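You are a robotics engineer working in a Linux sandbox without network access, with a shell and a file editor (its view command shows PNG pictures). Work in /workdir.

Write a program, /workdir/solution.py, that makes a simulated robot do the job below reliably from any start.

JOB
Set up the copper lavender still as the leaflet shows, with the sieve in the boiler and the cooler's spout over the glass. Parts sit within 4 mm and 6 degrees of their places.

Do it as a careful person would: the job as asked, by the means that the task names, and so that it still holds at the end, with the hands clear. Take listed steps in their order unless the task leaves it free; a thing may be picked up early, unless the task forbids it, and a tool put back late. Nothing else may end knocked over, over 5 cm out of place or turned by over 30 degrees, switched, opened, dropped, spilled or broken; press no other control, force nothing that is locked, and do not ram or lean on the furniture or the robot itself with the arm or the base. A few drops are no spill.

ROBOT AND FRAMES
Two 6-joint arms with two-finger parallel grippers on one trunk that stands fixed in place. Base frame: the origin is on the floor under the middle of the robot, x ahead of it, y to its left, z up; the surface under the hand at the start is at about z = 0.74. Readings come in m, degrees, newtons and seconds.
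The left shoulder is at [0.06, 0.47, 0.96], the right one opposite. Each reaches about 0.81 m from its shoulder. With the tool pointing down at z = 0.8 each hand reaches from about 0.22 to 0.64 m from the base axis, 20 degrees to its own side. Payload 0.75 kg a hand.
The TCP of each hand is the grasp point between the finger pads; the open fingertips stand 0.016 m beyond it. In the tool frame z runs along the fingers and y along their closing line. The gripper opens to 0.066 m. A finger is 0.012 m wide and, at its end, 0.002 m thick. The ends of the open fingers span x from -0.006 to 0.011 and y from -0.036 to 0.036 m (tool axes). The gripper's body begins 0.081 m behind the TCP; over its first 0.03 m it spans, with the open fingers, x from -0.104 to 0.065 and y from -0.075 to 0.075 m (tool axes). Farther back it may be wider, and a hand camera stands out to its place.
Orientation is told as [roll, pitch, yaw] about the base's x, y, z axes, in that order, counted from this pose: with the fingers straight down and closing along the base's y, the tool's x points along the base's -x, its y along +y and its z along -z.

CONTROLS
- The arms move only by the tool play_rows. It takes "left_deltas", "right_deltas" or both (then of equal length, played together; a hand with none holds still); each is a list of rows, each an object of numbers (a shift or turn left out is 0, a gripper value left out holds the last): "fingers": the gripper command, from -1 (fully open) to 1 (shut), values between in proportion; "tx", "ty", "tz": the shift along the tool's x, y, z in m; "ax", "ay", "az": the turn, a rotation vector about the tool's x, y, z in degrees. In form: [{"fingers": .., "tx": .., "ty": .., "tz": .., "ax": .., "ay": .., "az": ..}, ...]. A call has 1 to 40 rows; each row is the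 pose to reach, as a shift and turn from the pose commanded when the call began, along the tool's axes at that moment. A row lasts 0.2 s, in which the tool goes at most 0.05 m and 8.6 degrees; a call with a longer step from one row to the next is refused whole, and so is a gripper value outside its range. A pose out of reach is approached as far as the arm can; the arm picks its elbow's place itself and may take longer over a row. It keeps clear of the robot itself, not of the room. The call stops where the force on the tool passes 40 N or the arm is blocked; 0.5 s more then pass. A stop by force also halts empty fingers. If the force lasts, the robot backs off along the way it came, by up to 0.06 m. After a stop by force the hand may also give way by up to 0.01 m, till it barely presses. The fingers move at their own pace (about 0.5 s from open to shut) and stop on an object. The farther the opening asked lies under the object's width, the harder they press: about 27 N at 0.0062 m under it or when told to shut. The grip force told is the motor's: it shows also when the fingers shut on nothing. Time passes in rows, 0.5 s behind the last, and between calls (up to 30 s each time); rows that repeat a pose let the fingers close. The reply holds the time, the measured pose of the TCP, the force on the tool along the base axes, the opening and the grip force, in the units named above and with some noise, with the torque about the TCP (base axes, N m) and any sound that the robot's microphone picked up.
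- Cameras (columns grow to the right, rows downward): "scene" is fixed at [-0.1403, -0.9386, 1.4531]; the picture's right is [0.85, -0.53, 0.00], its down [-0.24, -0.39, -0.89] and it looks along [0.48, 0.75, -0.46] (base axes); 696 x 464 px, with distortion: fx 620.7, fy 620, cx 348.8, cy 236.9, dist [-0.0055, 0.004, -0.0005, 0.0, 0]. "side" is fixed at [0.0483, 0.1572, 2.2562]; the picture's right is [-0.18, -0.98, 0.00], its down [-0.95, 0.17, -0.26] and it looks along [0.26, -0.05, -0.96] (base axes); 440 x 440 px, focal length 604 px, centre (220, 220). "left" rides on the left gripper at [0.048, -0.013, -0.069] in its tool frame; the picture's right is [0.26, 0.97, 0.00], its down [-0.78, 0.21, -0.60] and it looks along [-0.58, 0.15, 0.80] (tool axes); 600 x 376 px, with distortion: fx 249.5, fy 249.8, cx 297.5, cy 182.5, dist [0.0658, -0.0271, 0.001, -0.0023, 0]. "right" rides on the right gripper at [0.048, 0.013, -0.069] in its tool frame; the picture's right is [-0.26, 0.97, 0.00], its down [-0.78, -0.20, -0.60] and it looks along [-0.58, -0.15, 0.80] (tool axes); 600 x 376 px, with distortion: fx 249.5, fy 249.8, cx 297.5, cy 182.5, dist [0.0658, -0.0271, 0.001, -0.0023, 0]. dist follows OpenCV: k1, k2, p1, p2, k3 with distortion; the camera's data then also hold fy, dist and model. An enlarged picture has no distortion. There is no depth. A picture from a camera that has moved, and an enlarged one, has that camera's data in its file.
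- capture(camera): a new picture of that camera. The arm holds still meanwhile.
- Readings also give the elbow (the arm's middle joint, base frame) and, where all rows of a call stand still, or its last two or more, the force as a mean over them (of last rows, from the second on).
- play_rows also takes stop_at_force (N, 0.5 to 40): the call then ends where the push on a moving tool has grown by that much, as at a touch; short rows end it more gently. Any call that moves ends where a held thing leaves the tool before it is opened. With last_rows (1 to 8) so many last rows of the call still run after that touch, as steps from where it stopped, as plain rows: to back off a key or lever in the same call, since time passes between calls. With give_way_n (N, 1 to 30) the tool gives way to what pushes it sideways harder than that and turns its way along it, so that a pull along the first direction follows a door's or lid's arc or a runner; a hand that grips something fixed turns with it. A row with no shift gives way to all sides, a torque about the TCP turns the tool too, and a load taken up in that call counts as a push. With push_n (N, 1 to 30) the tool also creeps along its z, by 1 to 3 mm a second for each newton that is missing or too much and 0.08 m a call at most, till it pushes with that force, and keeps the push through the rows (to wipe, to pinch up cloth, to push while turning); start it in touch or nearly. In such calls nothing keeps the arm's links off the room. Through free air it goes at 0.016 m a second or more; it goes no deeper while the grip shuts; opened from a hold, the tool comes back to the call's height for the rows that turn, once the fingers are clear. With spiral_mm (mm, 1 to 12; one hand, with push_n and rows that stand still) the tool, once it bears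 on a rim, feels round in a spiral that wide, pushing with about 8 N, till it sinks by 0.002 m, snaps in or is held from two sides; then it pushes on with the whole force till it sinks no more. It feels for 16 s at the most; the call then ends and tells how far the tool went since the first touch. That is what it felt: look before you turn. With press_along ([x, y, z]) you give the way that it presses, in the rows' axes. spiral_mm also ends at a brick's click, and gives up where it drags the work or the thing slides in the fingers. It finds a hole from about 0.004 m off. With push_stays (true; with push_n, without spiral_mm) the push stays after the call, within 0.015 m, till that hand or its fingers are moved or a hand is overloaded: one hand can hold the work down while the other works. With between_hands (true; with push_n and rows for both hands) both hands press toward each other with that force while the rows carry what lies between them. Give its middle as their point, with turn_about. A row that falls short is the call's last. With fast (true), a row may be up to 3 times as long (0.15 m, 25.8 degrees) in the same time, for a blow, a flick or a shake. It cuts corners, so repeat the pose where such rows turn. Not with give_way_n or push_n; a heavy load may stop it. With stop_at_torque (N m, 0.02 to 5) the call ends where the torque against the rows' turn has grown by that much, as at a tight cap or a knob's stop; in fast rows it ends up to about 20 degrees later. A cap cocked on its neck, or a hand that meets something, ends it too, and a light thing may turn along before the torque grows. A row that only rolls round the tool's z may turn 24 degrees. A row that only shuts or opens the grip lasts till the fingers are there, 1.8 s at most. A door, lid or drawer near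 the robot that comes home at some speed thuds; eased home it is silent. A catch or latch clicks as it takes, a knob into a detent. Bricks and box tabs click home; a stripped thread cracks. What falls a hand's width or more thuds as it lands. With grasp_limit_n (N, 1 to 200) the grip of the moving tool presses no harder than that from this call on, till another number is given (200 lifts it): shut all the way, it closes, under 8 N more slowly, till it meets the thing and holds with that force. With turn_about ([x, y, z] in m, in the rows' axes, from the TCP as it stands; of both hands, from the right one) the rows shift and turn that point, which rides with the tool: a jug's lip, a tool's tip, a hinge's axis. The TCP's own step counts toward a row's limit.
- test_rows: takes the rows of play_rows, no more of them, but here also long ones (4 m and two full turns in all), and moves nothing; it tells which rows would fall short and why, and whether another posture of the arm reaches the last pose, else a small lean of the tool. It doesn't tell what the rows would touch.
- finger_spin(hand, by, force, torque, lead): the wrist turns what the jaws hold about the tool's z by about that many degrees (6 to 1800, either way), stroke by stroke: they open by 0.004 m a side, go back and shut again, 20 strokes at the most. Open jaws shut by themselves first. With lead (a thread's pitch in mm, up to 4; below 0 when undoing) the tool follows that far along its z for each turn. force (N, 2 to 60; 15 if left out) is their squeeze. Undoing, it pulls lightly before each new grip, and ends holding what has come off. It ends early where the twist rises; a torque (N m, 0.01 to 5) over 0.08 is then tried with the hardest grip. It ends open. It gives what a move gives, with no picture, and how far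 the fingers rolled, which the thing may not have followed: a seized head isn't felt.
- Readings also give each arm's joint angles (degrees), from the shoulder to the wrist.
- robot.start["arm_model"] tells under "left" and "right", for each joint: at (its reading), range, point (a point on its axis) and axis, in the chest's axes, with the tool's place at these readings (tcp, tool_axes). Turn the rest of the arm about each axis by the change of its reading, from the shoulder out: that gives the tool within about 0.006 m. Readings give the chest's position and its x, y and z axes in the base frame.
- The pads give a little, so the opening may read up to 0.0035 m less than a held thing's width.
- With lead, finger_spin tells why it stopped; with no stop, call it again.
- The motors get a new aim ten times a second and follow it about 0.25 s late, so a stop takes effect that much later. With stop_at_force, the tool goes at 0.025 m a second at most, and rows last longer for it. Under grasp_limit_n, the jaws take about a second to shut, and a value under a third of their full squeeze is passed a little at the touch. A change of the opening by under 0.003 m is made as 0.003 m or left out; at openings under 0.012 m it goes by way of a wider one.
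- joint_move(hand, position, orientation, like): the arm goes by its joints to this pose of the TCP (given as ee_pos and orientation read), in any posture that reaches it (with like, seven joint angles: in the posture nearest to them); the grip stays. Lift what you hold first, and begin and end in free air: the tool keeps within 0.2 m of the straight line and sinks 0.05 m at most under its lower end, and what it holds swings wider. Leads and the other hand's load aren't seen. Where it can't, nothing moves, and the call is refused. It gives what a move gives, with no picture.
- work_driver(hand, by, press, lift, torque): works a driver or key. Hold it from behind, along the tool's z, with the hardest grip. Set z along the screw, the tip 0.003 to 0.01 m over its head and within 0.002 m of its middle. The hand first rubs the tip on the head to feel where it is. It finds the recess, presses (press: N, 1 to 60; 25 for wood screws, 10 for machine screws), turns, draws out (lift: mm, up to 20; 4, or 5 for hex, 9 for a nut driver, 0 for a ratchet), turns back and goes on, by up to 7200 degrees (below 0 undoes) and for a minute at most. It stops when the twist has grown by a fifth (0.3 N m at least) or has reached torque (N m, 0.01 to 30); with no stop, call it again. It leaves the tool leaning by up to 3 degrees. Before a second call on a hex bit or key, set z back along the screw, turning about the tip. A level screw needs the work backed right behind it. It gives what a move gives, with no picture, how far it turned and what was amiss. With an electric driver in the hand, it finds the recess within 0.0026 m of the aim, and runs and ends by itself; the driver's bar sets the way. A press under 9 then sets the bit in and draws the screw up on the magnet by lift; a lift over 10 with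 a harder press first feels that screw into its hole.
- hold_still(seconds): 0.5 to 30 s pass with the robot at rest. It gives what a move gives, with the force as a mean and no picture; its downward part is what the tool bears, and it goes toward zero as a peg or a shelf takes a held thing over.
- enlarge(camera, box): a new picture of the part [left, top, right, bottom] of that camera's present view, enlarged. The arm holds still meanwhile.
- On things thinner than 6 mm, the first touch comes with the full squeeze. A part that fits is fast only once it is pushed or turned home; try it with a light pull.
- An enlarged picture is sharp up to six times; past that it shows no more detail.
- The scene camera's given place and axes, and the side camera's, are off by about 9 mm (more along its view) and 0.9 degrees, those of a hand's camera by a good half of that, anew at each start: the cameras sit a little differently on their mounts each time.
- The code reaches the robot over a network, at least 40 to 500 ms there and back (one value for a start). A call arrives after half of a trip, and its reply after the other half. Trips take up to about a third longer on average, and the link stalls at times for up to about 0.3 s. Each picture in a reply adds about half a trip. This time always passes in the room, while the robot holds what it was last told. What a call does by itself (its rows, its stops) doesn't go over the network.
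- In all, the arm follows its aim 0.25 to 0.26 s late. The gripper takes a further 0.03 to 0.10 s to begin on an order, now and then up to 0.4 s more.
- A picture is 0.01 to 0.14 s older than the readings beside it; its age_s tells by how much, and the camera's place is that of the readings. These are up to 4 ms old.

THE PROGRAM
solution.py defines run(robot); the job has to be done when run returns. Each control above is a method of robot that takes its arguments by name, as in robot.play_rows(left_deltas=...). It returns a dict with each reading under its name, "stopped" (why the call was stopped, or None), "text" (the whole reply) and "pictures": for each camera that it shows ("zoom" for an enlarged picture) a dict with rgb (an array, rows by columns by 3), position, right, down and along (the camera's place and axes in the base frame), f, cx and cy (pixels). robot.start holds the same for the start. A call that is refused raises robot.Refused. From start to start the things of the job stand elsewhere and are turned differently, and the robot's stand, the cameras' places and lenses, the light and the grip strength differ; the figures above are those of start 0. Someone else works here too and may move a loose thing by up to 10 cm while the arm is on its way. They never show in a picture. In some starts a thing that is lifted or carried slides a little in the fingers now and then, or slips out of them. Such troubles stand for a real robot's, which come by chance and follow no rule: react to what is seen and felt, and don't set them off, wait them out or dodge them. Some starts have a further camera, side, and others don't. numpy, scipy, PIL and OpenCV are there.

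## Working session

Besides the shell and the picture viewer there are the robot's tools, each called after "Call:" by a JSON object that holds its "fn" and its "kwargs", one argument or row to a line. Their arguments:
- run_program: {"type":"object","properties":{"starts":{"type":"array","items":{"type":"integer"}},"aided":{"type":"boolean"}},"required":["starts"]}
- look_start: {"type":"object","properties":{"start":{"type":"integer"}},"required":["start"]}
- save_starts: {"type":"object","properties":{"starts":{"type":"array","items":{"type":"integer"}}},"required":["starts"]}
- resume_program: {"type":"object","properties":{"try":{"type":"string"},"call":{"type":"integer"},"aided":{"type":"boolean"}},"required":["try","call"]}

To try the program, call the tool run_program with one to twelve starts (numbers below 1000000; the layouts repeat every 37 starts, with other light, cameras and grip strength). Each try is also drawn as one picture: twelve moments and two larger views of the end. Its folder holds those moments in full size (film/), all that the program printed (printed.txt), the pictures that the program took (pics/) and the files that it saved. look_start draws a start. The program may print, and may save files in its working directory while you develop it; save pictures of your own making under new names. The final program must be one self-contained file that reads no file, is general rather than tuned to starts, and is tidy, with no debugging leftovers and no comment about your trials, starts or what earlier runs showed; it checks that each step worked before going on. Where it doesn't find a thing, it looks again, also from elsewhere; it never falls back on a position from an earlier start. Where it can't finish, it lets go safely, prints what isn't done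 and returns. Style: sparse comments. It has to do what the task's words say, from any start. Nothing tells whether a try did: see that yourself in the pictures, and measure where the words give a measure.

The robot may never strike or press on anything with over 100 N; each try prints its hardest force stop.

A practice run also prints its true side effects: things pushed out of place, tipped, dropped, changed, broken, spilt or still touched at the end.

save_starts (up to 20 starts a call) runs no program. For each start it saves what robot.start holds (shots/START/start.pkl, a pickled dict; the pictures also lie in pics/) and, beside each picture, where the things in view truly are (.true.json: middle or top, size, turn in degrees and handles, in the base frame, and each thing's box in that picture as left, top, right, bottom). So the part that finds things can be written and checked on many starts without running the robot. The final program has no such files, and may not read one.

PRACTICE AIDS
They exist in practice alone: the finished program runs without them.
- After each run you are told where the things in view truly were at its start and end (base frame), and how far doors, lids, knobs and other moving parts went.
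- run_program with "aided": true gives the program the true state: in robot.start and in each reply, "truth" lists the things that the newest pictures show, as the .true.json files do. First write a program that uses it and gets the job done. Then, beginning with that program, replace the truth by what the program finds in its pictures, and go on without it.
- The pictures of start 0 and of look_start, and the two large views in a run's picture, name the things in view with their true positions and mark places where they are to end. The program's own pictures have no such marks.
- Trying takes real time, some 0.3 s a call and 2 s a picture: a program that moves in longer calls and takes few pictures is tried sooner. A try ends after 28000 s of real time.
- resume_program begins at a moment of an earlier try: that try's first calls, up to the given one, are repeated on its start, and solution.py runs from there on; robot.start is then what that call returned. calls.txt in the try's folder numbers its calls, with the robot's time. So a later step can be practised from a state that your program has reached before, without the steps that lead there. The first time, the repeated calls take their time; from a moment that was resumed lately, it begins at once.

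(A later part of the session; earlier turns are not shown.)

```bash
cd /workdir; cat src/b_shapes.py
```

```text
# ---------------------------------------------------------------- the kit (mm)

TABLE_Z = 0.74
TRIPOD, PEDESTAL, GLASS_RING = (18, 65), (18, -70), (-40, -70)


def placed(x, y, z, yaw=0):
    return pose(np.array([x, y, z]) * MM, turn(EZ * yaw * DEG))


def arc(x, z, r, start, end):
    return [(x + r * math.cos(a), 0, z + r * math.sin(a)) for a in np.linspace(start, end, 7) * DEG]


def post(r, top, at):
    return Turned([(0, 12), (r, 12), (r, top), (0, top)], (*at, 0))


def leg(a):
    x, y = math.cos(a * DEG), math.sin(a * DEG)
    return Pipe([(TRIPOD[0] + r * x, TRIPOD[1] + r * y, z) for r, z in ((42.2, 62), (49.7, 17))], 2.75)


def plug(x, z):
    return Turned([(0, 0), (4.5, 0), (6, 1.5), (6, 12), (9, 12), (9, 16), (0, 16)], (x, 0, z))


def helix():
    t = np.linspace(0, 5.9, 150)
    return Pipe(np.c_[19 * np.cos(2 * math.pi * t), 19 * np.sin(2 * math.pi * t), 7.4 + 8.7 * t], 2.35, step=2)


BOARD = Shape(box((-159.8, 159.8), (-339.8, 339.8), (0.2, 11.8), step=5),
              post(12.8, 26, (-20, -290)), post(12.8, 64, (115, -290)), post(11.8, 28, (-110, -285)))
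STAND = Shape(
    box((-74.6, 74.6), (-129.6, 129.6), (0.4, 15.6)), leg(0), leg(110), leg(-110),
    Turned([(21.8, 16), (25.8, 16, 0), (25.8, 20), (23.2, 20), (21.8, 18.5, 0)], (*TRIPOD, 0)),
    Turned([(18.8, 16), (22.8, 16, 0), (22.8, 20), (20.3, 20), (18.8, 18.5, 0)], (*GLASS_RING, 0)),
    Turned([(33.7, 62.3), (43.8, 62.3), (43.8, 68.1), (35.7, 68.1), (33.7, 66.1)], (*TRIPOD, 0)),
    Turned([(0, 16), (15.9, 16), (6.8, 24), (6.8, 76), (30.8, 76), (30.8, 87.2), (28.7, 87.2), (26.7, 85.2),
            (26.7, 80), (0, 80)], (*PEDESTAL, 0)))
STAND_ON_BOARD = placed(10, 0, 12)
NECK_ON_POSTS = placed(-20, -290, 14)
EASELS = Shape(Hull([(x, y, z) for x, z in ((176, 0), (215, 285), (450, 285), (450, 0)) for y in (-520, 620)],
                    drawn=False))


class Kind:
    """A part: it sits at `seat` on the thing named `on`, `depth` deep, is clear of all when raised by `clear`,
    and balances about `balance`. Each grip is (radius, middle, axis, how far along the fingers it lies, cost)."""

    def __init__(self, solids, on, seat, depth, balance, grips, round=True, clear=0):
        self.shape, self.on, self.seat = Shape(*solids), on, seat
        self.depth, self.clear = depth * MM, max(depth, clear) * MM
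        self.balance, self.grips, self.round = np.array(balance) * MM, grips, round


def girth(r, z, reach=9, cost=0.0):
    return r, (0, 0, z), EZ, reach, cost


KIT = {
    "spirit burner": Kind(
        [Turned([(0, 0), (20, 0), (21, 1), (21, 18), (16, 23), (6, 23), (5, 28), (2.8, 28), (2.2, 34), (0, 34)])],
        "stand", placed(*TRIPOD, 16), 4, (0, 0, 11),
        [girth(21, 11), girth(5.5, 26.5, 14, 0.5), girth(2.6, 32, 13.5, 1.5), girth(2.6, 33.5, 12.5, 1.8),
         girth(2.6, 35, 11.5, 2.1)], clear=52),
    "collecting glass": Kind(
        [Turned([(0, 0), (17, 0), (18, 1.5), (18, 48), (15, 48), (15, 4), (0, 4)])],
        "stand", placed(*GLASS_RING, 16), 4, (0, 0, 21), [girth(18, 36), girth(18, 24, cost=0.3)]),
    "boiler": Kind(
        [Turned([(0, 0), (31, 0), (33, 2), (33, 4), (40.2, 6.9, 0), (43.6, 13, 0), (43.6, 27, 0), (40.1, 38.2, 0),
                 (27.9, 46.3), (27.9, 64.2), (25.5, 64.2), (24.1, 62.5), (24.1, 50.2), (18, 50.2), (18, 47, 0),
                 (30, 30, 0), (30, 5, 0), (0, 5)])],
        "stand", placed(*TRIPOD, 62), 6, (0, 0, 27), [girth(28, 56, 11)]),
    "sieve": Kind(
        [Turned([(0, 0), (21.6, 0), (22.9, 1.5), (22.9, 2.8), (2.9, 2.8), (2.9, 19), (5, 19), (6.5, 20.6),
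                 (6.5, 32, 0), (5, 33.8), (0, 33.8)])],
        "boiler", placed(0, 0, 50), 14, (0, 0, 9), [girth(6.5, 26.5, 10)]),
    "column": Kind(
        [Turned([(21.4, 0), (22, 0), (23.4, 1.6), (23.4, 8), (27.8, 8), (27.8, 24), (28.4, 27, 0), (27.8, 30),
                 (27.8, 46.1), (25.5, 46.1), (24.1, 44.4), (24.1, 8.2), (21.4, 8.2)])],
        "boiler", placed(0, 0, 56), 8, (0, 0, 23), [girth(28, 34), girth(28, 23, cost=0.3)], clear=28),
    "onion head": Kind(
        [Turned([(0, 8.2), (21.6, 8.2), (21.6, 0), (22, 0), (23.4, 1.4), (23.4, 8), (27.8, 8), (27.8, 11.2, 0),
                 (31.1, 18.3, 0), (31.1, 26, 0), (25.2, 35.8, 0), (14.7, 42, 0), (10.8, 44.3), (10.8, 60.2),
                 (8.6, 60.2), (6.6, 58.2), (6.6, 44.3), (0, 44.3)])],
        "column", placed(0, 0, 38), 8, (0, 0, 24), [girth(11, 52.5, 10), girth(31, 22, 11, 2.5)]),
    "cooler": Kind(
        [Turned([(0, 0), (24.5, 0), (25.9, 1.4), (25.9, 69.8), (26.8, 70.9, 0), (26.1, 72.2), (23.8, 72.2),
                 (22.6, 70.4), (22.6, 55, 0), (0, 55)]),
         Pipe([(24, 0, 15.7), (43.5, 0, 14.1), (48, 0, 9.4), (49.7, 0, 1.9)], 2.4)],
        "stand", placed(*PEDESTAL, 80, 180), 7, (1, 0, 32), [girth(26, 58), girth(26, 40, cost=0.4)], round=False),
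    "cooling coil": Kind(
        [Turned([(0, 0), (20.1, 0), (21.3, 1.8), (21.3, 4), (3.8, 4), (3.8, 65.5), (8.7, 65.5, 0), (10.85, 68.4, 0),
                 (10.85, 78.6), (10.85, 94.3), (8.5, 94.3), (6.6, 92.2), (6.6, 78.2), (0, 78.2)]), helix()],
        "cooler", placed(0, 0, 4), 68, (0, 0, 42), [girth(11, 84), girth(21.3, 42, cost=0.8)]),
    "swan neck": Kind(
        [Pipe([(0, 0, 15)] + arc(16, 53.5, 16, 180, 93) + arc(124.7, 65.2, 10.3, 93, 0) + [(135, 0, 53)], 5.8),
         plug(0, 0), plug(135, 38),
         Turned([(0, 79), (6.7, 79, 0), (6.7, 96), (4.6, 96), (3.2, 94.2), (3.2, 80), (0, 80)], (105, 0, 0))],
        "cooling coil", None, 12, (62, 0, 60),
        [(5.8, (x, 0, 68.7 + 0.055 * x), unit([1, 0, 0.055]), 8, cost) for x, cost in ((62, 0), (44, 1), (80, 1))],
        round=False),
    "thermometer": Kind(
        [Turned([(0, 0), (1, 0), (2.5, 2.5), (2.5, 14), (14, 14), (15, 15.2), (15, 24.6, 0), (14.1, 26.1), (0, 26.1)])],
        "swan neck", placed(105, 0, 82), 14, (0, 0, 19), [girth(15, 20, 11), girth(15, 17, 12, 0.7)]),
}
BURNER, NECK = KIT["spirit burner"], KIT["swan neck"]

# What has to come off before a part can be lifted from its seat.
ABOVE = {"spirit burner": "boiler", "collecting glass": "cooler", "boiler": "sieve", "sieve": "column",
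         "column": "onion head", "onion head": "swan neck", "cooler": "cooling coil", "cooling coil": "swan neck",
         "swan neck": "thermometer"}


# ---------------------------------------------------------------- the hand (mm, tool axes)

FULL_OPENING = 0.066
PAD_X = 4.0
GRIP_POINT = np.array([PAD_X, 0, 9]) * MM
FINGER_SECTIONS = [(16, (-0.7, 9.2), (0.05, 1.8)), (-40, (-20.8, 20.5), (5.6, 26.4))]


def finger(side):
    blade = [(x, side * y, z) for z, xs, ys in FINGER_SECTIONS for x in xs for y in ys]
    root = [(x, side * y, z) for x, z in ((-22, -39), (21.5, -39), (29, -49), (29, -57), (22, -72), (-30, -72))
            for y in (4, 32)]
    return Shape(Hull(blade, step=1.0), Hull(root, drawn=False))


def finger_points(side):
    out = []
    for back in (0, 3, 6, 10, 14, 19, 24, 30, 36, 43, 50, 58, 67, 77):
        x0, x1 = -0.7 - 0.36 * back, 9.2 + 0.29 * back
        y0, y1 = 0.1 * back, min(1.8 + 0.44 * back, 30)
        out += [(x0 + a * (x1 - x0), side * (y0 + b * (y1 - y0)), 16 - back, 0)
                for a in (0, 0.5, 1) for b in (0, 0.5, 1) if (a, b) != (0.5, 0.5)]
    return np.array(out) * MM


FINGERS = {side: finger(side) for side in (-1, 1)}
FINGER_BALLS = {side: finger_points(side) for side in (-1, 1)}
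PALM_BALLS = np.array(
    [(x, y, -90, 17) for x in (-12, 14) for y in range(-66, 67, 22)]
    + [(x, y, z, 15) for x in (38, 57) for y in (-15, 15) for z in (-77, -95)]
    + [(x, y, z, 17) for x in (-42, -70, -97) for y in (-14, 14) for z in (-102, -126)]
    + [(0, 0, z, 44) for z in (-125, -150, -175, -200)]) * MM


def hand_balls(opening):
    """Balls (x, y, z, radius) that fill the hand."""
    return np.concatenate([PALM_BALLS] + [b + [0, side * opening / 2, 0, 0] for side, b in FINGER_BALLS.items()])
```

```bash
cd /workdir; cat src/c_wfind.py src/f_locate.py
```

```text
# ---------------------------------------------------------------- finding shapes anywhere in pictures

def sphere(n):
    z = 1 - (2 * np.arange(n) + 1) / n
    a = np.arange(n) * math.pi * (3 - math.sqrt(5))
    return np.c_[np.sqrt(1 - z * z) * np.cos(a), np.sqrt(1 - z * z) * np.sin(a), z]


SIGHTS = sphere(260)
SLANTS = 8


def sketch(shape, k):
    """Some edge points and their tangents, as seen from the direction SIGHTS[k]."""
    if k not in shape.sketches:
        eye = shape.centre + SIGHTS[k] * 0.4
        P, D, N, rim, ok = (np.concatenate(x) for x in zip(*[s.outline(eye) for s in shape.solids if s.drawn]))
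        ok = np.nonzero(ok & (norm(np.cross(D, SIGHTS[k])) > 0.2))[0]
        ok = ok[~shape.blocks(P[ok] + 0.3 * MM * N[ok] + 1.2 * MM * SIGHTS[k], eye)]
        ok = ok[np.argsort(~rim[ok], kind="stable")]
        cells = np.round(P[ok] @ swing(EZ, SIGHTS[k])[:, :2] / (2.5 * MM)).astype(int) @ [1, 4096]
        ok = np.sort(ok[np.unique(cells, return_index=True)[1]])
        ok = np.repeat(ok, 1 + rim[ok])
        ok = ok[np.linspace(0, len(ok) - 1, 48).astype(int)]
        shape.sketches[k] = np.r_[P[ok], D[ok]].astype(np.float32)
    return shape.sketches[k]


def silhouette(view, body, image, value, grow):
    W = body.world()
    for solid in body.shape.solids:
        pieces = solid.pieces() if view.faces(body) else []
        for P in pieces:
            uv = view.project(carry(W, P))
            uv = uv[uv[:, 0] > -9e3]
            if len(uv) > 2:
                hull = cv2.convexHull(np.round(uv).astype(np.int32))
                cv2.fillConvexPoly(image, hull, value)
                cv2.polylines(image, [hull], True, value, grow)


class EdgeMap:
    """A view's edges by slant, without those that known things account for."""

    def __init__(self, view, distance, backdrop=(), covers=()):
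        self.view, self.scale = view, view.f[0] / distance
        xx, xy, yy = np.moveaxis(view.tensor, 2, 0)
        slant = 0.5 * np.arctan2(2 * xy, xx - yy)
        b = np.sqrt((xx + yy) / 2 + np.hypot((xx - yy) / 2, xy))
        at = np.dstack(np.meshgrid(*map(np.arange, view.size)))
        step = np.dstack([np.cos(slant), np.sin(slant)])
        a, c = view.sample(b, at - step), view.sample(b, at + step)
        bend = np.maximum(2 * b - a - c, 0)
        strength = ((b >= a) & (b >= c)) * b * b / (b * b + 50) * bend / (bend + 0.6)
        for body in backdrop:
            for uv in np.round(Edges(view, body, backdrop, 1, 1.5).uv).astype(int).tolist():
                cv2.circle(strength, uv, 2, 0, -1)
        self.open = np.ones(b.shape, np.uint8)
        for body in list(covers) + view.screens:
            silhouette(view, body, self.open, 0, 4)
        self.open[[0, -1]] = self.open[:, [0, -1]] = 0
        self.on = strength * self.open > 0.03
        self.strength, self.slant = strength[self.on], slant[self.on]
        self.bold = self.strength * b[self.on] ** 2 / (b[self.on] ** 2 + 200)
        self.fields = {}

    def image(self, values):
        out = np.zeros(self.on.shape, np.float32)
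        out[self.on] = values
        return out

    def field(self, slack):
        """Per slant, how much better than chance (in hundredths) an edge within `slack` of each pixel is."""
        if slack not in self.fields:
            r = max(slack * self.scale, 1.0)
            disc = cv2.getStructuringElement(cv2.MORPH_ELLIPSE, (2 * int(r * 0.8 + 0.5) + 1,) * 2)
            fits = np.cos(self.slant - math.pi * (np.arange(SLANTS)[:, None] / SLANTS + 0.5)) ** 2
            near = [cv2.GaussianBlur(cv2.dilate(self.image(layer), disc), (0, 0), r / 2)
                    for layer in 100 * self.strength * (fits * fits * fits) ** 2]
            chance = cv2.blur(sum(near) / SLANTS, (int(2 * r + 0.012 * self.scale),) * 2)
            self.fields[slack] = np.rint((np.array(near) - 0.7 * chance) * self.open).astype(np.int8)
        return self.fields[slack]

    def pixels(self, uv):
        x, y = np.moveaxis(np.clip(uv + 0.5, 0, self.view.size - 1).astype(np.int32), -1, 0)
        return y, x

    def match(self, shape, T, slack):
        """For each pose: the summed response of the shape's sketch, and how much of it is in sight."""
        view, out = self.view, np.zeros((2, len(T)))
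        live = np.nonzero(view.inside(view.project(carry(T, shape.centre)), -0.5 * shape.radius * self.scale))[0]
        for rows in np.array_split(live, len(live) // 1500 + 1) if len(live) else []:
            M = (inverse(view.frame.world()) @ T[rows]).astype(np.float32)
            sights, which = np.unique(((inverse(M)[:, :3, 3] - shape.centre) @ SIGHTS.T).argmax(1), return_inverse=True)
            Q = np.array([sketch(shape, k) for k in sights])[which] @ np.swapaxes(M[:, :3, :3], 1, 2)
            P, D = Q[:, :48] + M[:, None, :3, 3], Q[:, 48:]
            xy = P[..., :2] / np.maximum(P[..., 2:], 1e-3)
            t = D[..., :2] - xy * D[..., 2:]
            k = np.rint(np.arctan2(t[..., 1], t[..., 0]) * (SLANTS / math.pi)).astype(np.int32) % SLANTS
            y, x = self.pixels(view.on_picture(xy))
            out[:, rows] = self.field(slack)[k, y, x].mean(1) / 100, self.open[y, x].mean(1)
        return out


def likeness(maps, shape, T, slack):
    response, seen = sum(m.match(shape, T, slack) for m in maps)
    return response / (seen + 0.25 + 0.05 * len(maps))


def jittered(T, copies, deviation, pivot, rng):
    T = np.repeat(T, copies, 0)
    d = rng.standard_normal((len(T), 6)) * deviation
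    d[::copies] = 0
    R = turn(d[:, 3:]) @ T[:, :3, :3]
    return pose(carry(T, pivot) + d[:, :3] - R @ pivot, R)


def distinct(T, score, shape, cell, most, round=False):
    """The best poses, at most one from each cell of places and turns."""
    order = np.argsort(-score)[:60 * most]
    axes = T[order, :3, 2] if round else np.c_[T[order, :3, 2], T[order, :3, 0]]
    key = np.c_[carry(T[order], shape.centre) / cell, axes * 1.5]
    return order[np.sort(np.unique(np.round(key), axis=0, return_index=True)[1])[:most]]


def hunt(maps, shape, T, slacks, rng, round=False, weights=np.ones(6), most=80):
    """Narrows many guessed poses down to the likeliest few."""
    for slack, finer in zip(slacks, slacks[1:] + slacks[-1:]):
        T = T[distinct(T, likeness(maps, shape, T, slack), shape, 0.015, most, round)]
        for size in (0.7, 0.4):
            T = jittered(T, 24, np.r_[[slack] * 3, [slack / shape.radius] * 3] * size * weights, shape.centre, rng)
            score = likeness(maps, shape, T, finer).reshape(-1, 24)
            T = T[score.argmax(1) + 24 * np.arange(len(score))]
        most //= 2
    score = score.max(1)
    best = distinct(T, score, shape, 0.02, most, round)
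    return T[best], score[best]
# ---------------------------------------------------------------- locating the loose parts

AREA = [(0.05, -0.12), (0.05, -0.36), (-0.16, -0.36), (-0.16, -0.12),
        (0.05, 0.12), (0.05, 0.36), (-0.16, 0.36), (-0.16, 0.12)]


def ground(cell, P):
    """The height of the table, the board or the stand's plate under the points."""
    z = TABLE_Z
    for body, half, rise in ((cell.board, (0.16, 0.34), 0.012), (cell.stand, (0.075, 0.13), 0.016)):
        z = z + rise * (np.abs(carry(inverse(body.T), P)[..., :2]) < half).all(-1)
    return z


def attitudes(kind, upright):
    """The ways that a loose part may be turned."""
    turns = about(2, np.arange(1 if len(kind.shape.solids) < 3 else 12) * 30 * DEG)
    return turns if upright else np.concatenate([swing(EZ, axis) @ turns for axis in sphere(70)])


def resting(cell, shape, spots, turns):
    """Poses of the shape over each spot, turned in each way, down on the ground."""
    rise = -((shape.corners - shape.centre) @ turns[:, 2].T).min(0)
    centre = np.c_[spots[:, :2], ground(cell, spots)][:, None] + np.outer(rise, EZ)
    return pose(centre - turns @ shape.centre, turns).reshape(-1, 4, 4)


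def hovering(cell, part):
    P = carry(part.world(), part.shape.corners)
    return (P[:, 2] - ground(cell, P)).min()


def busy_spots(maps, spots, most):
    """The spots that show the most edges in all pictures."""
    total = seen = 0
    for m in maps:
        y, x = m.pixels(m.view.project(spots))
        blur = 0.012 * m.scale
        density = (cv2.GaussianBlur(m.image(m.bold), (0, 0), blur)
                   / (cv2.GaussianBlur(m.open.astype(np.float32), (0, 0), blur) + 0.1))
        total, seen = total + np.log1p(density[y, x] * m.scale / 10) * m.open[y, x], seen + m.open[y, x]
    return spots[np.argsort(-total / (seen + 0.3))[:most]]


def evidence(edges, body=None):
    """The edge support of a body, lessened where little of it was in sight."""
    support, count = agreement(edges, body)
    return support * count / (count + 25)


def find_spin(views, part, things):
    """Turns the cooler or the coil about its axis till its pipe fits best. Returns how well that is."""
    T, scores, spins = part.T, [], np.arange(0, 360, 8 if not part.kind.round else 30) * DEG
    for spin in spins:
        part.T = T @ pose(R=about(2, spin))
        edges = [Edges(v, part, [b for b in things if b is not part] + [part], 5) for v in views if v.faces(part)]
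        support = np.concatenate([e.support(1.6)[e.solid == 1] for e in edges] + [np.zeros(12)])
        scores.append(support.mean())
    part.T = T @ pose(R=about(2, spins[np.argmax(scores)]))
    return max(scores)


def steady(cell, part):
    """Sets a part that stands nearly upright on the table or the board exactly on its ground."""
    axis, level = part.T[:3, 2], ground(cell, part.T[:3, 3])
    if angle(axis, EZ) < 6 * DEG and abs(part.T[2, 3] - level) < 0.005 and level < TABLE_Z + 0.02 and part.kind is not NECK:
        part.T = nudged(part.T, np.r_[0, 0, 0, turn_of(swing(axis, EZ))], part.pivot)
        part.T[2, 3] = level
        part.doubt(2, 0.3, 0.4)
    else:
        part.doubt(2, 3)


def tried(cell, name, T, views):
    """The evidence for a part as fitted from the pose T, and that part."""
    part, things = Part(name, T), cell.things()
    edges = fit(views, [part], [part], things, keep=False)
    if len(part.shape.solids) == 2 and evidence(edges) > 0.2:
        part.spin_seen = find_spin(views, part, things)
        edges = fit(views, [part], [part], things, wide=False, keep=False)
    return evidence(edges), part


def flipped(part):
    return nudged(part.T, np.r_[0, 0, 0, math.pi * part.T[:3, 0]], part.pivot)


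def overlap(a, b):
    """Whether two parts would take up the same room."""
    apart = norm(a.centre() - b.centre())
    if apart > a.shape.radius + b.shape.radius:
        return False
    inside = b.shape.distance(carry(inverse(b.world()) @ a.world(), a.shape.skin(0.006))) < -MM
    return inside.mean() > 0.02 or apart < 0.02


def locate(cell, names, views, spots, hints=()):
    """Looks for the named parts near the spots, and enters those that the pictures leave no doubt about.
    Hints are poses near which the first of them may be too, on the ground or not."""
    found = [tried(cell, names[0], T, views) for T in hints]
    for upright in (True, False):
        wanted = [n for n in names if n not in cell.parts]
        if not wanted:
            return
        maps = [EdgeMap(v, (v.eye()[2] - TABLE_Z - 0.03) / 0.85, cell.things(), cell.parts.values()) for v in views]
        likely = busy_spots(maps, spots, 200 * len(wanted) + 300)
        for name in wanted:
            kind = KIT[name]
            T = resting(cell, kind.shape, likely, attitudes(kind, upright))
            T, score = hunt(maps, kind.shape, T, [0.006, 0.004, 0.002], cell.rng, len(kind.shape.solids) < 3, most=100)
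            fits = [tried(cell, name, T[k], views) for k in np.nonzero(score[:4] >= min(score[0], 0.7 * score[0]))[0]]
            fits.append(tried(cell, name, flipped(max(fits, key=lambda f: f[0])[1]), views))
            found += [(worth - 20 * max(abs(hovering(cell, part)) - 0.004, 0), part) for worth, part in fits]
        if len(hints) and not upright:
            shape = KIT[names[0]].shape
            T = jittered(np.array(hints), 3000, np.r_[[0.01] * 3, [25 * DEG] * 3], shape.centre, cell.rng)
            T = hunt(maps, shape, T, [0.006, 0.004, 0.002], cell.rng, len(shape.solids) < 3)[0]
            found += [tried(cell, names[0], M, views) for M in T[:3]]
        CANDIDATES.append(list(found))  #dbg
        for worth, part in sorted(found, key=lambda f: -f[0]):
            if (worth > SURE + 0.11 * upright and part.name not in cell.parts
                    and not any(overlap(part, b) for b in cell.parts.values() if not b.seated)):
                steady(cell, part)
                cell.parts[part.name] = part
                part.worth = worth  #dbg
                print("found", part.name, "%.2f" % worth, part.centre().round(3), "tilt %.0f" % (angle(part.T[:3, 2], EZ) / DEG), getattr(part, "spin_seen", ""))  #dbg
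CANDIDATES = []  #dbg


def spots_near(cell, centre, reach):
    x, y = grid(np.arange(-0.36, 0.165, 0.007), np.arange(-0.58, 0.58, 0.007))
    spots = carry(cell.board.T, np.c_[x, y, 0 * x + 0.028])
    return spots[norm((spots - centre)[:, :2]) < reach]


def scan(cell, target, distance, radius, subjects=()):
    """Looks at the target from a side that it was not lately seen from."""
    used = [sight for point, sight in cell.looked if norm(point - target) < 0.08][-3:]
    arm = cell.face(target, distance, used)
    views, edges = cell.observe(arm, subjects, [(target, radius)])
    cell.looked.append((target, unit(target - views[0].eye())))
    return views, edges


def survey(cell):
    """Looks over the whole work area till every part is found."""
    views = []
    for distance in (0.42, 0.42, 0.34):
        for x, y in AREA:
            views += scan(cell, carry(cell.board.T, [x, y, 0.03]), distance, 0.15)[0][1:]
        if "swan neck" not in cell.parts:
            worth, neck = tried(cell, "swan neck", cell.board.T @ NECK_ON_POSTS, views)
            if worth > SURE:
                neck.doubt(2, 1.5)
                cell.parts[neck.name] = neck
        views = views[-16:]
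        locate(cell, list(KIT), views, spots_near(cell, WORK_AREA, 1.0))
        if len(cell.parts) == len(KIT):
            return
    raise Trouble("not found: " + ", ".join(n for n in KIT if n not in cell.parts))


def seek(cell, last, target, distance, radius, reach, hints=()):
    """Looks for a part within `reach` of the target, from two sides or more. Returns it if it is there."""
    views, part, cell.sought = [], None, last
    try:
        for looks in (2, 1, 1):
            views += [scan(cell, target, distance, radius)[0][-1] for _ in range(looks)]
            locate(cell, [last.name], views, spots_near(cell, target, reach), hints)
            part = cell.parts.pop(last.name, None)
            if part is None or part.name != "cooler" or part.spin_seen > 0.22:
                break
    finally:
        cell.sought = None
    return part


def inspect(cell, name):
    """Makes sure of a part's pose by close looks, and seeks it farther and farther off if it has gone."""
    for _ in range(3):
        if name not in cell.parts:
            survey(cell)
        last = cell.parts.pop(name)
        part = seek(cell, last, last.centre(), 0.27, max(0.075, last.shape.radius + 0.02), 0.025, [last.T])
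        if part:
            cell.parts[name] = part
            return part
        part = seek(cell, last, np.r_[last.centre()[:2], TABLE_Z + 0.03], 0.4, 0.17, 0.16)
        if part:
            cell.parts[name] = part
    raise Trouble(f"the {name} can't be made out")
```

```bash
cd /workdir; cat src/h_handle.py src/i_job.py
```

```text
# ---------------------------------------------------------------- picking and putting down

def unspun(part, T, like):
    """The pose T of a part, spun about its axis to be as near to `like` as may be, if it is round."""
    return pose(T[:3, 3], swing(like[:3, 2], T[:3, 2]) @ like[:3, :3]) if part.kind.round else T


def watch(cell, arm, part, close_up=True):
    """Looks at the part, and raises Trouble if it isn't where it was thought to be."""
    cell.observe(arm, [part], [(part.centre(), part.shape.radius + 0.01)] if close_up else [])
    if part.misses:
        raise Trouble(f"the {part.name} isn't where it was")


def pick(cell, hop, part):
    arm = hop.arm

    def aim(back):
        return unspun(part, part.T, hop.start.T) @ hop.grip @ pose(-EZ * back)

    cell.engage(arm)
    arm.set_opening(wide_for(hop.width), 0.02)
    cell.travel(arm, aim(0.055))
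    for back in (0.02, 0):
        watch(cell, arm, part)
        arm.go(aim(back), 0.06)
    watch(cell, arm, part, close_up=False)
    arm.creep(aim(0), GRIP_POINT)
    arm.set_opening(hop.width + 0.004)
    arm.set_opening(max(hop.width - 0.01, 0), 0.004)
    print("closed", part.name, arm.opening, arm.squeeze, (difference(aim(0), arm.tool.T, GRIP_POINT) / UNITS).round(1))  #dbg
    if not -0.0045 < arm.opening - hop.width < 0.003 or arm.opening < 0.001:
        raise Trouble(f"the fingers didn't close well on the {part.name}")
    part.T, part.parent, arm.held, part.seated = inverse(arm.tool.T) @ part.T, arm.tool, part, False
    part.T[1, 3] -= carry(part.T, carry(hop.grip, GRIP_POINT))[1]
    part.as_planned, arm.held_width = part.T, arm.opening
    arm.go(shifted(arm.tool.T, EZ * hop.start.lift), 0.05)
    check_hold(cell, arm)


def slip(slide, pivot):
    """The spread of a held part's pose, which mostly slides along the pads and pivots between them."""
    return np.diag(np.r_[np.array([slide, 0.7, slide]) * MM, np.array([1.5, pivot, 1.5]) * DEG] ** 2)


def check_hold(cell, arm, must_see=True):
    """Measures how the part lies in the fingers, and raises Trouble if that calls for a new plan."""
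    part = arm.held
    if not arm.still_holds():
        raise Trouble(f"the {part.name} has slipped out")
    before, part.pivot, part.cov = part.T, carry(inverse(part.T), GRIP_POINT), slip(1.5, 2)
    views, edges = cell.observe(arm, [part], [(part.centre(), part.shape.radius + 0.01)])
    worth, best = evidence(edges, part), part.T
    for pivot in np.array([0, 18, -18, 36, -36, 54, -54, 72, -72, 90, -90]) * DEG:
        part.T, part.cov = nudged(before, np.r_[0, 0, 0, EY * pivot], part.pivot), slip(5, 8)
        fit(views[:1], [part], [part], cell.things(), rounds=2, keep=False)
        rival = evidence(fit(views, [part], [part], cell.things(), wide=False, rounds=2, keep=False))
        if rival > worth + 0.04:
            print("rival", pivot / DEG, "%.2f > %.2f" % (rival, worth), (difference(part.T, before, part.pivot) / UNITS).round(1))  #dbg
            worth, best = rival, part.T
        if worth > 0.4:
            break
    part.T = best if worth > 0.25 else before
    moved = difference(part.T, unspun(part, part.as_planned, part.T), part.pivot)
    part.pivot, part.misses = part.shape.centre, 0
    if worth <= 0.25 and must_see:
        raise Trouble(f"the {part.name} can't be made out in the fingers")
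    if norm(moved[:3]) > 0.003 or norm(moved[3:]) > 5 * DEG:
        part.as_planned = part.T
        raise Trouble(f"the {part.name} has shifted in the fingers")


def put_down(cell, hop, part):
    arm, end = hop.arm, hop.end
    depth = part.kind.depth if end.deep else 0

    def aim(height):
        T = seat_of(cell, part.name) if end.is_seat else end.T
        return shifted(unspun(part, T, hop.tool_at_end @ part.T), EZ * height) @ inverse(part.T)

    def lag(height):
        return difference(arm.tool.T, aim(height), part.T[:3, 3])[2]

    cell.travel(arm, aim(end.lift))
    check_hold(cell, arm, end.deep)
    above = max(depth + 0.004, end.drop)
    arm.creep(aim(end.lift), part.T[:3, 3], 0.002)
    arm.go(aim(above), 0.05)
    if end.deep:
        check_hold(cell, arm)
        arm.creep(aim(above), part.T[:3, 3])
    for height in [*np.arange(depth - 0.012, 0.008, -0.025), end.drop] if above > end.drop else []:
        arm.go(aim(height - 0.001), 0.03, free=False)
        if lag(height) > 0.0012:
            arm.go(aim(height - 0.001 - min(lag(height), 0.004)), 0.03, free=False)
        if end.deep:
            check_hold(cell, arm)
            print("down", part.name, height, (difference(arm.tool.T, aim(height), part.T[:3, 3]) / UNITS).round(1))  #dbg
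            if lag(height) > 0.0045:
                raise Trouble(f"the {part.name} doesn't go in")
    print("let go", part.name, (difference(arm.tool.T, aim(end.drop), part.T[:3, 3]) / UNITS).round(1))  #dbg
    rest = aim(0) @ part.T
    part.T, part.parent, arm.held = part.world(), None, None
    try:
        withdraw(cell, arm)
    finally:
        part.T = rest
        part.doubt(2, 3)
    if end.is_seat:
        watch(cell, arm, part)
        confirm(cell, part)


def withdraw(cell, arm):
    """Opens the fingers as far as there is room, and draws them back."""
    things, start = cell.obstacles(), arm.tool.T
    openings = np.linspace(min(arm.opening + 0.005, FULL_OPENING), wide_for(arm.opening + 0.001), 6)
    for back in (0.02, 0.055):
        Q = arm.joints(between(arm.tool.T, start @ pose(-EZ * back), [0, 0.5, 1]))
        room = [arm_gap(arm, Q, w, things).min() + 0.03 * w for w in openings]
        if openings[np.argmax(room)] > arm.opening + 0.003:
            arm.set_opening(openings[np.argmax(room)], 0.005)
        arm.go(start @ pose(-EZ * back), 0.05)


def confirm(cell, part):
    """Notes whether the part sits in its seat, and returns that."""
    T = part.world()
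    d = difference(T, unspun(part, seat_of(cell, part.name), T), part.pivot)
    part.seated = norm(d[:3]) < 0.003 and norm(d[3:]) < 4 * DEG
    print("misfit", part.name, (d / UNITS).round(1), part.seated) if norm(d[:3]) < 0.03 else None  #dbg
    if part.seated:
        part.doubt(0.6, 0.5)
    return part.seated


def over_seat(cell, part, within):
    """Whether the part is about in its seat, or above it."""
    d = part.centre() - carry(seat_of(cell, part.name), part.shape.centre)
    return norm(d[:2]) < within and d[2] > -0.01


def recover(cell):
    """Brings the working arm clear of everything, whatever it was doing."""
    arm, part = cell.busy, cell.busy.held
    if part and not arm.still_holds():
        part.T, part.parent, arm.held = part.world(), None, None
        below = shifted(part.T, -EZ * hovering(cell, part))
        part.T = seat_of(cell, part.name) if over_seat(cell, part, 0.04) else below
        part.doubt(3, 7)
    load = carry(part.T, part.shape.skin(0.01)) if arm.held else None
    rises = np.arange(0, 0.11, 0.01)
    Q = arm.joints(shifted(arm.tool.T, np.outer(rises, EZ)))
    clear = np.minimum(arm_gap(arm, Q, arm.opening, cell.things([arm.held]), load), 0.012)
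    if clear[0] < 0.012 and arm.held:
        arm.go(shifted(arm.tool.T, EZ * rises[np.argmax(np.where(Q[:, 2] > 20 * DEG, clear, -1))]), 0.04)
    elif clear[0] < 0.012:
        withdraw(cell, arm)
    if arm.adrift:
        arm.jump(shifted(arm.holding_pose(), arm.shoulder))
# ---------------------------------------------------------------- the job

MOST_TROUBLES = 14


class Job:
    """Works through the parts in the leaflet's order, one move at a time."""

    def __init__(self, robot):
        self.cell, self.mishaps = Cell(robot), (Trouble, robot.Refused, np.linalg.LinAlgError)
        self.moves, self.troubles = collections.Counter(), collections.Counter()
        self.aside, self.fumbles = False, 0

    def undone(self):
        return [n for n in KIT if n not in self.cell.parts or not self.cell.parts[n].seated]

    def review(self):
        """Looks the still over from three sides. Parts that seem to be off count as undone again."""
        cell = self.cell
        parts = [part for part in cell.parts.values() if part.seated]
        target = np.mean([part.centre() for part in parts], 0)
        for part in parts:
            part.doubt(1.5, 2)
        edges = [e for _ in range(3) for e in scan(cell, target, 0.33, 0.14, parts)[1]]
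        for part in parts:
            support, count = agreement(edges, part)
            part.seated = confirm(cell, part) and (count < 60 or support > LOST)
            part.misses = 0

    def choose(self):
        """The part to pick next, and whether it is only to be put aside. None if it is in its place already."""
        cell = self.cell
        if len(cell.parts) < len(KIT):
            survey(cell)
        if any(part.seated and part.misses > 1 for part in cell.parts.values()):
            self.review()
        name, *later = self.undone()
        for other in later:
            if cell.parts[other].misses:
                inspect(cell, other)
        part, top = inspect(cell, name), name
        if confirm(cell, part):
            return None, False
        while top in ABOVE and over_seat(cell, cell.parts[ABOVE[top]], 0.02):
            top = ABOVE[top]
        if top == name:
            top = next((n for n in later if not self.moves[n] and hemmed_in(cell, cell.parts[n])), name)
        return (part, False) if top == name else (inspect(cell, top), True)

    def move(self):
        cell = self.cell
        part = cell.busy.held
        if part:
            self.fumbles += 1
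            hop = plan(cell, part, self.aside or self.fumbles > 4)
        else:
            part, self.aside = self.choose()
            if part is None:
                return
            self.moves[part.name] += 1
            print("=====", part.name, "aside" * self.aside, LOG.t)  #dbg
            self.fumbles, hop = 0, plan(cell, part, self.aside)
            pick(cell, hop, part)
        put_down(cell, hop, part)

    def attempt(self, step):
        """Does the step. Where it goes wrong, says so and gets clear. Returns whether it went well."""
        try:
            step()
            return True
        except self.mishaps as mishap:
            print(mishap)
        for _ in range(2):
            try:
                recover(self.cell)
                break
            except self.mishaps as mishap:
                print(mishap)
        return False

    def assemble(self):
        """Returns whether the still stands complete."""
        if not any(self.attempt(self.cell.start) for _ in range(2)):
            return False
        for _ in range(2):
            if self.attempt(lambda: survey(self.cell)):
                break
        for _ in range(4):
            while self.undone():
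                name = self.undone()[0]
                self.troubles[name] += not self.attempt(self.move)
                if self.troubles[name] > MOST_TROUBLES or self.moves[name] > MOST_TROUBLES:
                    return False
            if self.attempt(self.review) and not self.undone():
                return True
        return False

    def lay_down(self):
        """Sets down what is still held: at a free spot if it can, else straight below."""
        cell, arm = self.cell, self.cell.busy
        for _ in range(3):
            if arm.held:
                self.attempt(lambda: put_down(cell, plan(cell, arm.held, True), arm.held))
        if arm.held:
            part = arm.held
            falls = np.arange(0, 0.4, 0.003)
            skin = carry(shifted(part.world(), -np.outer(falls, EZ)), part.shape.skin(0.01))
            arm.go(shifted(arm.tool.T, -EZ * falls[np.argmax(gap(skin, 0, cell.things([part])) < 0.002)]), 0.04, free=False)
            part.T, part.parent, arm.held = part.world(), None, None
            withdraw(cell, arm)

    def park(self):
        self.cell.travel(self.cell.busy, self.cell.parking(self.cell.busy))


def run(robot):
    job = Job(robot)
    done = job.assemble()
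    job.attempt(job.lay_down)
    job.attempt(job.park)
    print("The still is set up." if done else "Not done: " + (", ".join(job.undone()) or "the last check"))
```

```bash
cd /workdir; cat src/e_cell.py; cat tools/replay.py; cat tools/x6.py tools/mk.py
```

```text
# ---------------------------------------------------------------- the work cell

PARK = np.array([0.33, 0.5, 1.12])
WORK_AREA = np.array([0.57, -0.05, 0.78])
EASIER = np.array([0, 0, 4, 0, 0, 0]) * DEG
UNSEEN = Body("unseen", Shape(box((200, 900), (-900, 900), (0, 125), drawn=False)), pose(EZ * TABLE_Z))
LOST, SURE = 0.17, 0.33


def gap(P, radii, things, far=0.03):
    """How far each set of balls stays from the table and the things."""
    out = np.minimum((P[..., 2] - radii).min(-1) - TABLE_Z, far)
    flat, r = P.reshape(-1, 3), np.broadcast_to(radii, P.shape[:2]).ravel()
    for body in things:
        box_ = carry(body.world(), np.c_[tuple(grid(*zip(body.shape.low, body.shape.high)))])
        near = np.nonzero(flat[:, 2] - r < box_[:, 2].max() + far)[0]
        for k in (1, 0):
            near = near[(flat[near, k] + r[near] > box_[:, k].min() - far)
                        & (flat[near, k] - r[near] < box_[:, k].max() + far)]
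        if len(near):
            d = body.shape.distance(carry(inverse(body.world()), flat[near]), far + r[near].max()) - r[near]
            np.minimum.at(out, near // P.shape[1], d)
    return out


def arm_gap(arm, Q, opening, things, load=None):
    """How far the forearm, the hand and its load (points in tool axes) stay from things at the joints Q."""
    if len(Q) > 300:
        return np.concatenate([arm_gap(arm, q, opening, things, load) for q in np.array_split(Q, 2)])
    balls = hand_balls(opening)
    if load is not None:
        balls = np.r_[balls, np.c_[load, np.zeros(len(load))]]
    elbow, wrist = links(Q)[:2]
    forearm = arm.shoulder + elbow[:, None] + (wrist - elbow)[:, None] * np.linspace(0, 0.85, 5)[:, None]
    return gap(np.concatenate([carry(arm.place(Q), balls[:, :3]), forearm], 1), np.r_[balls[:, 3], [0.04] * 5], things)


SEEN, KEEP = [], False  #dbg
class Cell:
    """The arms and what is known of the things before them."""

    def __init__(self, robot):
        self.arms = [Arm(robot, "right"), Arm(robot, "left")]
        self.rng = np.random.default_rng(0)
        self.board = self.stand = self.sought = None
        self.parts, self.looked = {}, []
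        self.busy = self.arms[0]

    def things(self, but=()):
        known = [self.board, self.stand, *self.parts.values()]
        return [b for b in known if b is not None and b not in but]

    def obstacles(self, but=()):
        """The things, the leaflet's easels, and the room that parts not yet found may take up."""
        easels = [Body("easels", EASELS, self.board.T)] if self.board else []
        unknown = [self.sought or UNSEEN] if len(self.parts) < len(KIT) else []
        return self.things(but) + easels + unknown

    # -- moving through free air

    def route(self, arm, goal, margin):
        """Joint rows to the tool pose `goal`, rising on the way no more than needed; None if there is no way."""
        things = self.obstacles([arm.held])
        load = None if arm.held is None else carry(arm.held.T, arm.held.shape.skin(0.01))
        ends, vias = [(arm.tool.T, arm.q), (goal, arm.joints(goal))], []
        if not np.isfinite(strain(ends[1][1] + EASIER)):
            return None
        for T, q in ends:
            inward = unit((arm.shoulder - T[:3, 3]) * [1, 1, 0])
            rise, back = grid([0.025, 0.05, 0.08, 0.12, 0.17, 0.23], [0, 0.5, 1.2])
            steps = np.outer(rise, EZ) + np.outer(rise * back, inward)
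            steps = np.r_[steps, -np.outer([0.03, 0.06, 0.1], T[:3, 2])]
            Q = arm.joints(shifted(T, steps))
            easy = np.isfinite(strain(Q + EASIER)) & (np.abs(Q - q).max(1) < 1.2)
            start = arm_gap(arm, q[None], arm.opening, things, load)[0]
            way = q + (Q - q)[:, None] * np.linspace(0.2, 1, 5)[:, None]
            clear = arm_gap(arm, way.reshape(-1, 6), arm.opening, things, load).reshape(-1, 5)
            ok = easy & (clear.min(1) > min(margin, start) - 0.002) & (clear[:, -1] > margin)
            vias.append([(0, q)] * int(start > 0.6 * margin) + list(zip(norm(steps)[ok], Q[ok])))
        pairs = sorted(((la + lb, a, b) for la, a in vias[0] for lb, b in vias[1]), key=lambda p: p[0])
        for _, a, b in pairs[:40] + pairs[40::6]:
            n = int(np.abs(b - a).max() / (3 * DEG)) + 2
            clear = arm_gap(arm, a + np.outer(np.linspace(0, 1, n), b - a), arm.opening, things, load)
            if clear.min() > min(margin, clear[0], clear[-1]) - 0.002:
                return self.timed(arm, [arm.q, a, b, ends[1][1]])
        return None

    @staticmethod
    def timed(arm, corners):
        rows = []
        for a, b in zip(corners, corners[1:]):
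            way = norm(np.diff(links(a + np.outer(np.linspace(0, 1, 6), b - a))[2][:, :3, 3], axis=0)).sum()
            seconds = max(way / (0.14 if arm.held else 0.2), np.abs(b - a).max() / (28 * DEG))
            if seconds > 0:
                rows.append(a + np.outer(eased(int(seconds / 0.2) + 2), b - a))
        return np.concatenate(rows)

    def travel(self, arm, goal):
        self.engage(arm)
        for margin in (0.025, 0.012):
            Q = self.route(arm, goal, margin)
            if Q is not None:
                return arm.follow(Q)
        raise Trouble(f"the {arm.name} arm finds no free way")

    @staticmethod
    def parking(arm):
        return pose(PARK * [1, arm.side, 1], hand_turn(0, 10 * DEG))

    def engage(self, arm):
        """Only one arm is out at a time."""
        if self.busy is not arm:
            self.travel(self.busy, self.parking(self.busy))
        self.busy = arm

    # -- looking

    def vantages(self, arm, target, distance, used=()):
        """Tool poses that show the target above the fingers, and their costs; new directions are cheaper."""
        to = target - arm.shoulder
        veer, tilt, spin = grid(np.arange(-90, 91, 22.5) * DEG, np.arange(-25, 56, 10) * DEG,
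                                np.array([-90, -45, 0, 45, 90]) * DEG)
        R = hand_turn(math.atan2(to[1], to[0]) + veer, tilt, spin - veer)
        sight = R @ arm.mount.T[:3, :3] @ unit([0, -0.42, 1])
        T = pose(target - distance * sight - R @ arm.mount.T[:3, 3], R)
        Q = arm.joints(T)
        cost = 2 * strain(Q) + 0.25 * norm(Q - arm.q) + 3 * (angle(sight, -EZ) - 28 * DEG) ** 2 + 5 * norm(to)
        for earlier in used:
            cost += 3 * np.exp(-(angle(sight, earlier) / (25 * DEG)) ** 2)
        for point in target + np.array([(0, 0, 10), (20, 0, 0), (-10, 17, 0), (-10, -17, 0)]) * MM:
            cost += np.any([b.shape.blocks(carry(inverse(b.world()), target - distance * sight),
                                           carry(inverse(b.world()), point)) for b in self.things()], 0)
        order = np.argsort(cost)[:min(30, np.isfinite(cost).sum())]
        return T[order], cost[order]

    def face(self, target, distance, used=(), arms=None):
        """Brings a hand's camera to look at the target. Returns that arm."""
        options = [(c + 0.6 * (arm is not self.busy), arm, T) for arm in arms or self.arms
                   for T, c in zip(*self.vantages(arm, target, distance, used))]
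        for _, arm, T in sorted(options, key=lambda o: o[0]):
            Q = self.route(arm, T, 0.025)
            if Q is not None:
                self.engage(arm)
                arm.follow(Q)
                return arm
        raise Trouble("no camera can be brought to look there")

    def observe(self, arm, subjects=(), close_ups=()):
        """Takes pictures, enlarged about each (point, radius) of close_ups, and fits the arm and all parts
        in sight to them. The subjects are sought more widely. Returns the pictures and the fitted edges."""
        views = [arm.picture()]
        for point, radius in close_ups:
            views += arm.close_up(views[0], point, radius)
        tool, things = arm.tool, self.things()
        free = [tool] + [b for b in self.parts.values() if views[0].faces(b)]
        priors = [f.T for f in free]
        loose = [b for b in subjects if b is not arm.held]
        fit(views[:1], self.things([arm.held]), [tool] + loose, things, rounds=2, keep=False)
        if arm.held:
            fit(views, [arm.held], [arm.held], things, rounds=2, keep=False)
        guesses = [f.T for f in free]
        for f, T in zip(free, priors):
            f.T = T
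        edges = fit(views, things, free, wide=False, rounds=2, guess=guesses)
        print(arm.name, "observe", (difference(tool.T, priors[0]) / UNITS).round(1), "sd", (np.sqrt(np.diag(tool.cov)) / UNITS).round(1), *["| %s %.2f/%d" % (b.name[:8], *agreement(edges, b)) + (" %s" % (difference(b.T, priors[free.index(b)], b.pivot) / UNITS).round(1) if b in subjects else "") for b in things if agreement(edges, b)[1] > 10])  #dbg
        SEEN.append((views, edges) if KEEP else None)  #dbg
        arm.learn(tool)
        for part in free[1:]:
            part.cov = part.cov + part.play
            support, count = agreement(edges, part)
            if count > 30:
                part.misses = part.misses + 1 if support < LOST else 0
        return views, edges

    def find_stand(self, arm):
        """Finds the stand in the arm's picture. The first finding fixes where the board is taken to be."""
        used = []
        for _ in range(3):
            target = WORK_AREA if self.stand is None else self.stand.centre()
            self.face(target, 0.45, used, [arm])
            if not used:
                arm.calibrate()
            view = arm.picture()
            used.append(unit(target - view.eye()))
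            x, y, yaw = grid(np.arange(-0.15, 0.15, 0.01), np.arange(-0.3, 0.3, 0.01), np.arange(-16, 17, 8) * DEG)
            guesses = pose(np.c_[x + target[0], y + target[1], 0 * x + TABLE_Z + 0.012], about(2, yaw))
            T, score = hunt([EdgeMap(view, 0.45)], STAND, guesses, [0.01, 0.006, 0.003], self.rng,
                            weights=np.array([1, 1, 1.5, 0.6, 0.6, 1]), most=120)
            print(arm.name, "stand", T[0, :3, 3].round(3), score[:3].round(2))  #dbg
            first = self.stand is None
            if first:
                level = pose(np.r_[T[0, :2, 3], TABLE_Z + 0.012], about(2, math.atan2(T[0, 1, 0], T[0, 0, 0])))
                self.stand = Body("stand", STAND, level)
                self.board = Body("board", BOARD, level @ inverse(STAND_ON_BOARD))
            views = [view] + arm.close_up(view, carry(T[0], STAND.centre), 0.12)
            tool = arm.tool
            tool.T, tool.cov = self.stand.T @ inverse(T[0]) @ tool.T, spread(12, 2.5)
            support = agreement(fit(views, self.things(), [tool]), self.stand)[0]
            print("support", support)  #dbg
            if support > 0.3:
                return arm.learn(tool)
            arm.renew()
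            if first:
                self.stand = self.board = None
        raise Trouble("the stand was not found")

    def start(self):
        for arm in self.arms:
            arm.jump(self.parking(arm))
        for arm in self.arms:
            self.find_stand(arm)
from dev import *
import S
def read_log(run):
    out=[]; f=open(glob.glob(f'/workdir/runs/*{run}/log.pkl')[-1] if not os.path.exists(run) else run,'rb')
    while True:
        try: out.append(pickle.load(f))
        except EOFError: return out
def log_of(r,s): return read_log('/workdir/runs/%03d_start%d/log.pkl'%(r,s))
class Done(BaseException): pass
class Replay:
    class Refused(Exception): pass
    def __init__(s,L,upto=1e9): s.L=L; s.i=1; s.start=L[0][2]; s.upto=upto
    def __getattr__(s,n):
        def f(**k):
            if s.i>=min(len(s.L),s.upto): raise Done('end')
            m,kk,r=s.L[s.i]
            if m!=n: raise Done(f'diverged at {s.i}: {n} vs {m}')
            s.i+=1
            if 'refused' in r: raise s.Refused(r['refused'])
            return r
        return f
def pics(L,idx,out='../view/a.png',cols=2,scale=1):
    ims=[]
    for i in idx:
        im=list(L[i][2]['pictures'].values())[0]['rgb'].copy(); cv2.putText(im,str(i),(4,16),0,.6,(0,0,0),3); cv2.putText(im,str(i),(4,16),0,.6,(255,255,255),1); ims.append(im)
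    mont(ims,out,cols,scale)
def shots(L,a,b): return [i for i in range(a,min(b+1,len(L))) if L[i][0] in('capture','enlarge')]
if __name__=='__main__':
    r,s,a,b=map(int,sys.argv[1:5]); L=log_of(r,s); idx=shots(L,a,b)
    if len(sys.argv)>5: idx=[i for i in idx if L[i][0]=='capture']
    pics(L,idx,cols=3 if len(idx)>4 else 2,scale=.7 if len(idx)>4 else 1)
    for i in range(a,min(b+1,len(L))):
        n,k,x=L[i]
        if 't' in x and n=='play_rows':
            h=list(k)[0].split('_')[0]; print(i,h,len(k[h+'_deltas']),'t',x['t'],'w',x[h+'_gripper_width'],'F',x[h+'_grasp_force'],x[h+'_contact_force'],x['stopped'] or '',[l for l in x['text'].split('\n') if 'sound' in l.lower()])
def commands(L):
    """absolute commanded poses for each play_rows call"""
    C={}; out={}
    for i,(n,k,r) in enumerate(L):
        if n=='joint_move' and 'refused' not in r: C[k['hand']]=pose(k['position'],Rotation.from_euler('xyz',k['orientation'],degrees=True).as_matrix()@FINGERS_DOWN)
        if n=='play_rows':
            h=list(k)[0].split('_')[0]; out[i]=np.array([C[h]@pose([d['tx'],d['ty'],d['tz']],turn(np.array([d['ax'],d['ay'],d['az']])*DEG)) for d in k[h+'_deltas']]); C[h]=out[i][-1]
    return out
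def rerun(r,s,upto=1e9,script=None,quiet=True):
    """runs the solution.py of that try on its log; returns the module's namespace"""
    L=log_of(r,s); src=open('/workdir/runs/%03d_start%d/solution.py'%(r,s)).read() if script is None else script
    ns={'__name__':'x'}; here=os.getcwd(); os.chdir('/tmp'); exec(compile(src,'solution.py','exec'),ns); os.chdir(here)
    R=Replay(L,upto); ns['Rec']=lambda r:r; ns['print']=(lambda *a:None) if quiet else (lambda *a:print('[%d]'%R.i,*a)); ns['KEEP']=True
    class Seen(dict):
        def append(s,x):
            s[R.i]=x
            for k in list(s)[:-14]: del s[k]
    ns['SEEN']=Seen(); C=ns['Cell']; init=C.__init__
    def init2(self,robot): ns['cell']=self; init(self,robot)
    C.__init__=init2
    try: ns['run'](R)
    except Done as e: print(e)
    return ns
def show(ns,keys,which=(0,1),out='../view/a.png',cols=2,scale=1):
    ims=[overlay(v,ns['SEEN'][k][1],1,label=str(k)) for k in keys for j,v in enumerate(ns['SEEN'][k][0]) if j in which]
    mont(ims,out,cols,scale)
_run=run
def run(robot):
    import traceback,resource
    t0=time.time()
    try: _run(Rec(robot))
    except Exception: builtins.print(traceback.format_exc()[-300:]); print(traceback.format_exc())
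    print('t',time.time()-t0,time.process_time(),LOG.t,resource.getrusage(0).ru_maxrss/1e3)
import sys; sys.path.insert(0,'/workdir/tools')
import build
REC='''
import pickle, time
class _Log:
    n=0; f=open('log.pkl','wb'); t=0
    def append(s,x): s.n+=1; pickle.dump(x,s.f); s.f.flush(); s.t=x[2].get('t',s.t)
    def __len__(s): return s.n
LOG=_Log()
class Rec:
    def __init__(s,r): s.r=r; s.start=r.start; s.Refused=r.Refused; LOG.append(('start',{},r.start))
    def __getattr__(s,n):
        def f(**k):
            try: out=getattr(s.r,n)(**k)
            except s.Refused as e: LOG.append((n,k,{'refused':str(e)})); raise
            LOG.append((n,k,out)); return out
        return f
import builtins
_F=open('dbg.txt','w',buffering=1)
def print(*a): builtins.print('[%d]'%len(LOG),*a,file=_F)
np.set_printoptions(precision=4,suppress=True,linewidth=200)

'''
if __name__=='__main__':
    open('/workdir/solution.py','w').write(build.source()+REC+open(sys.argv[1]).read())
```

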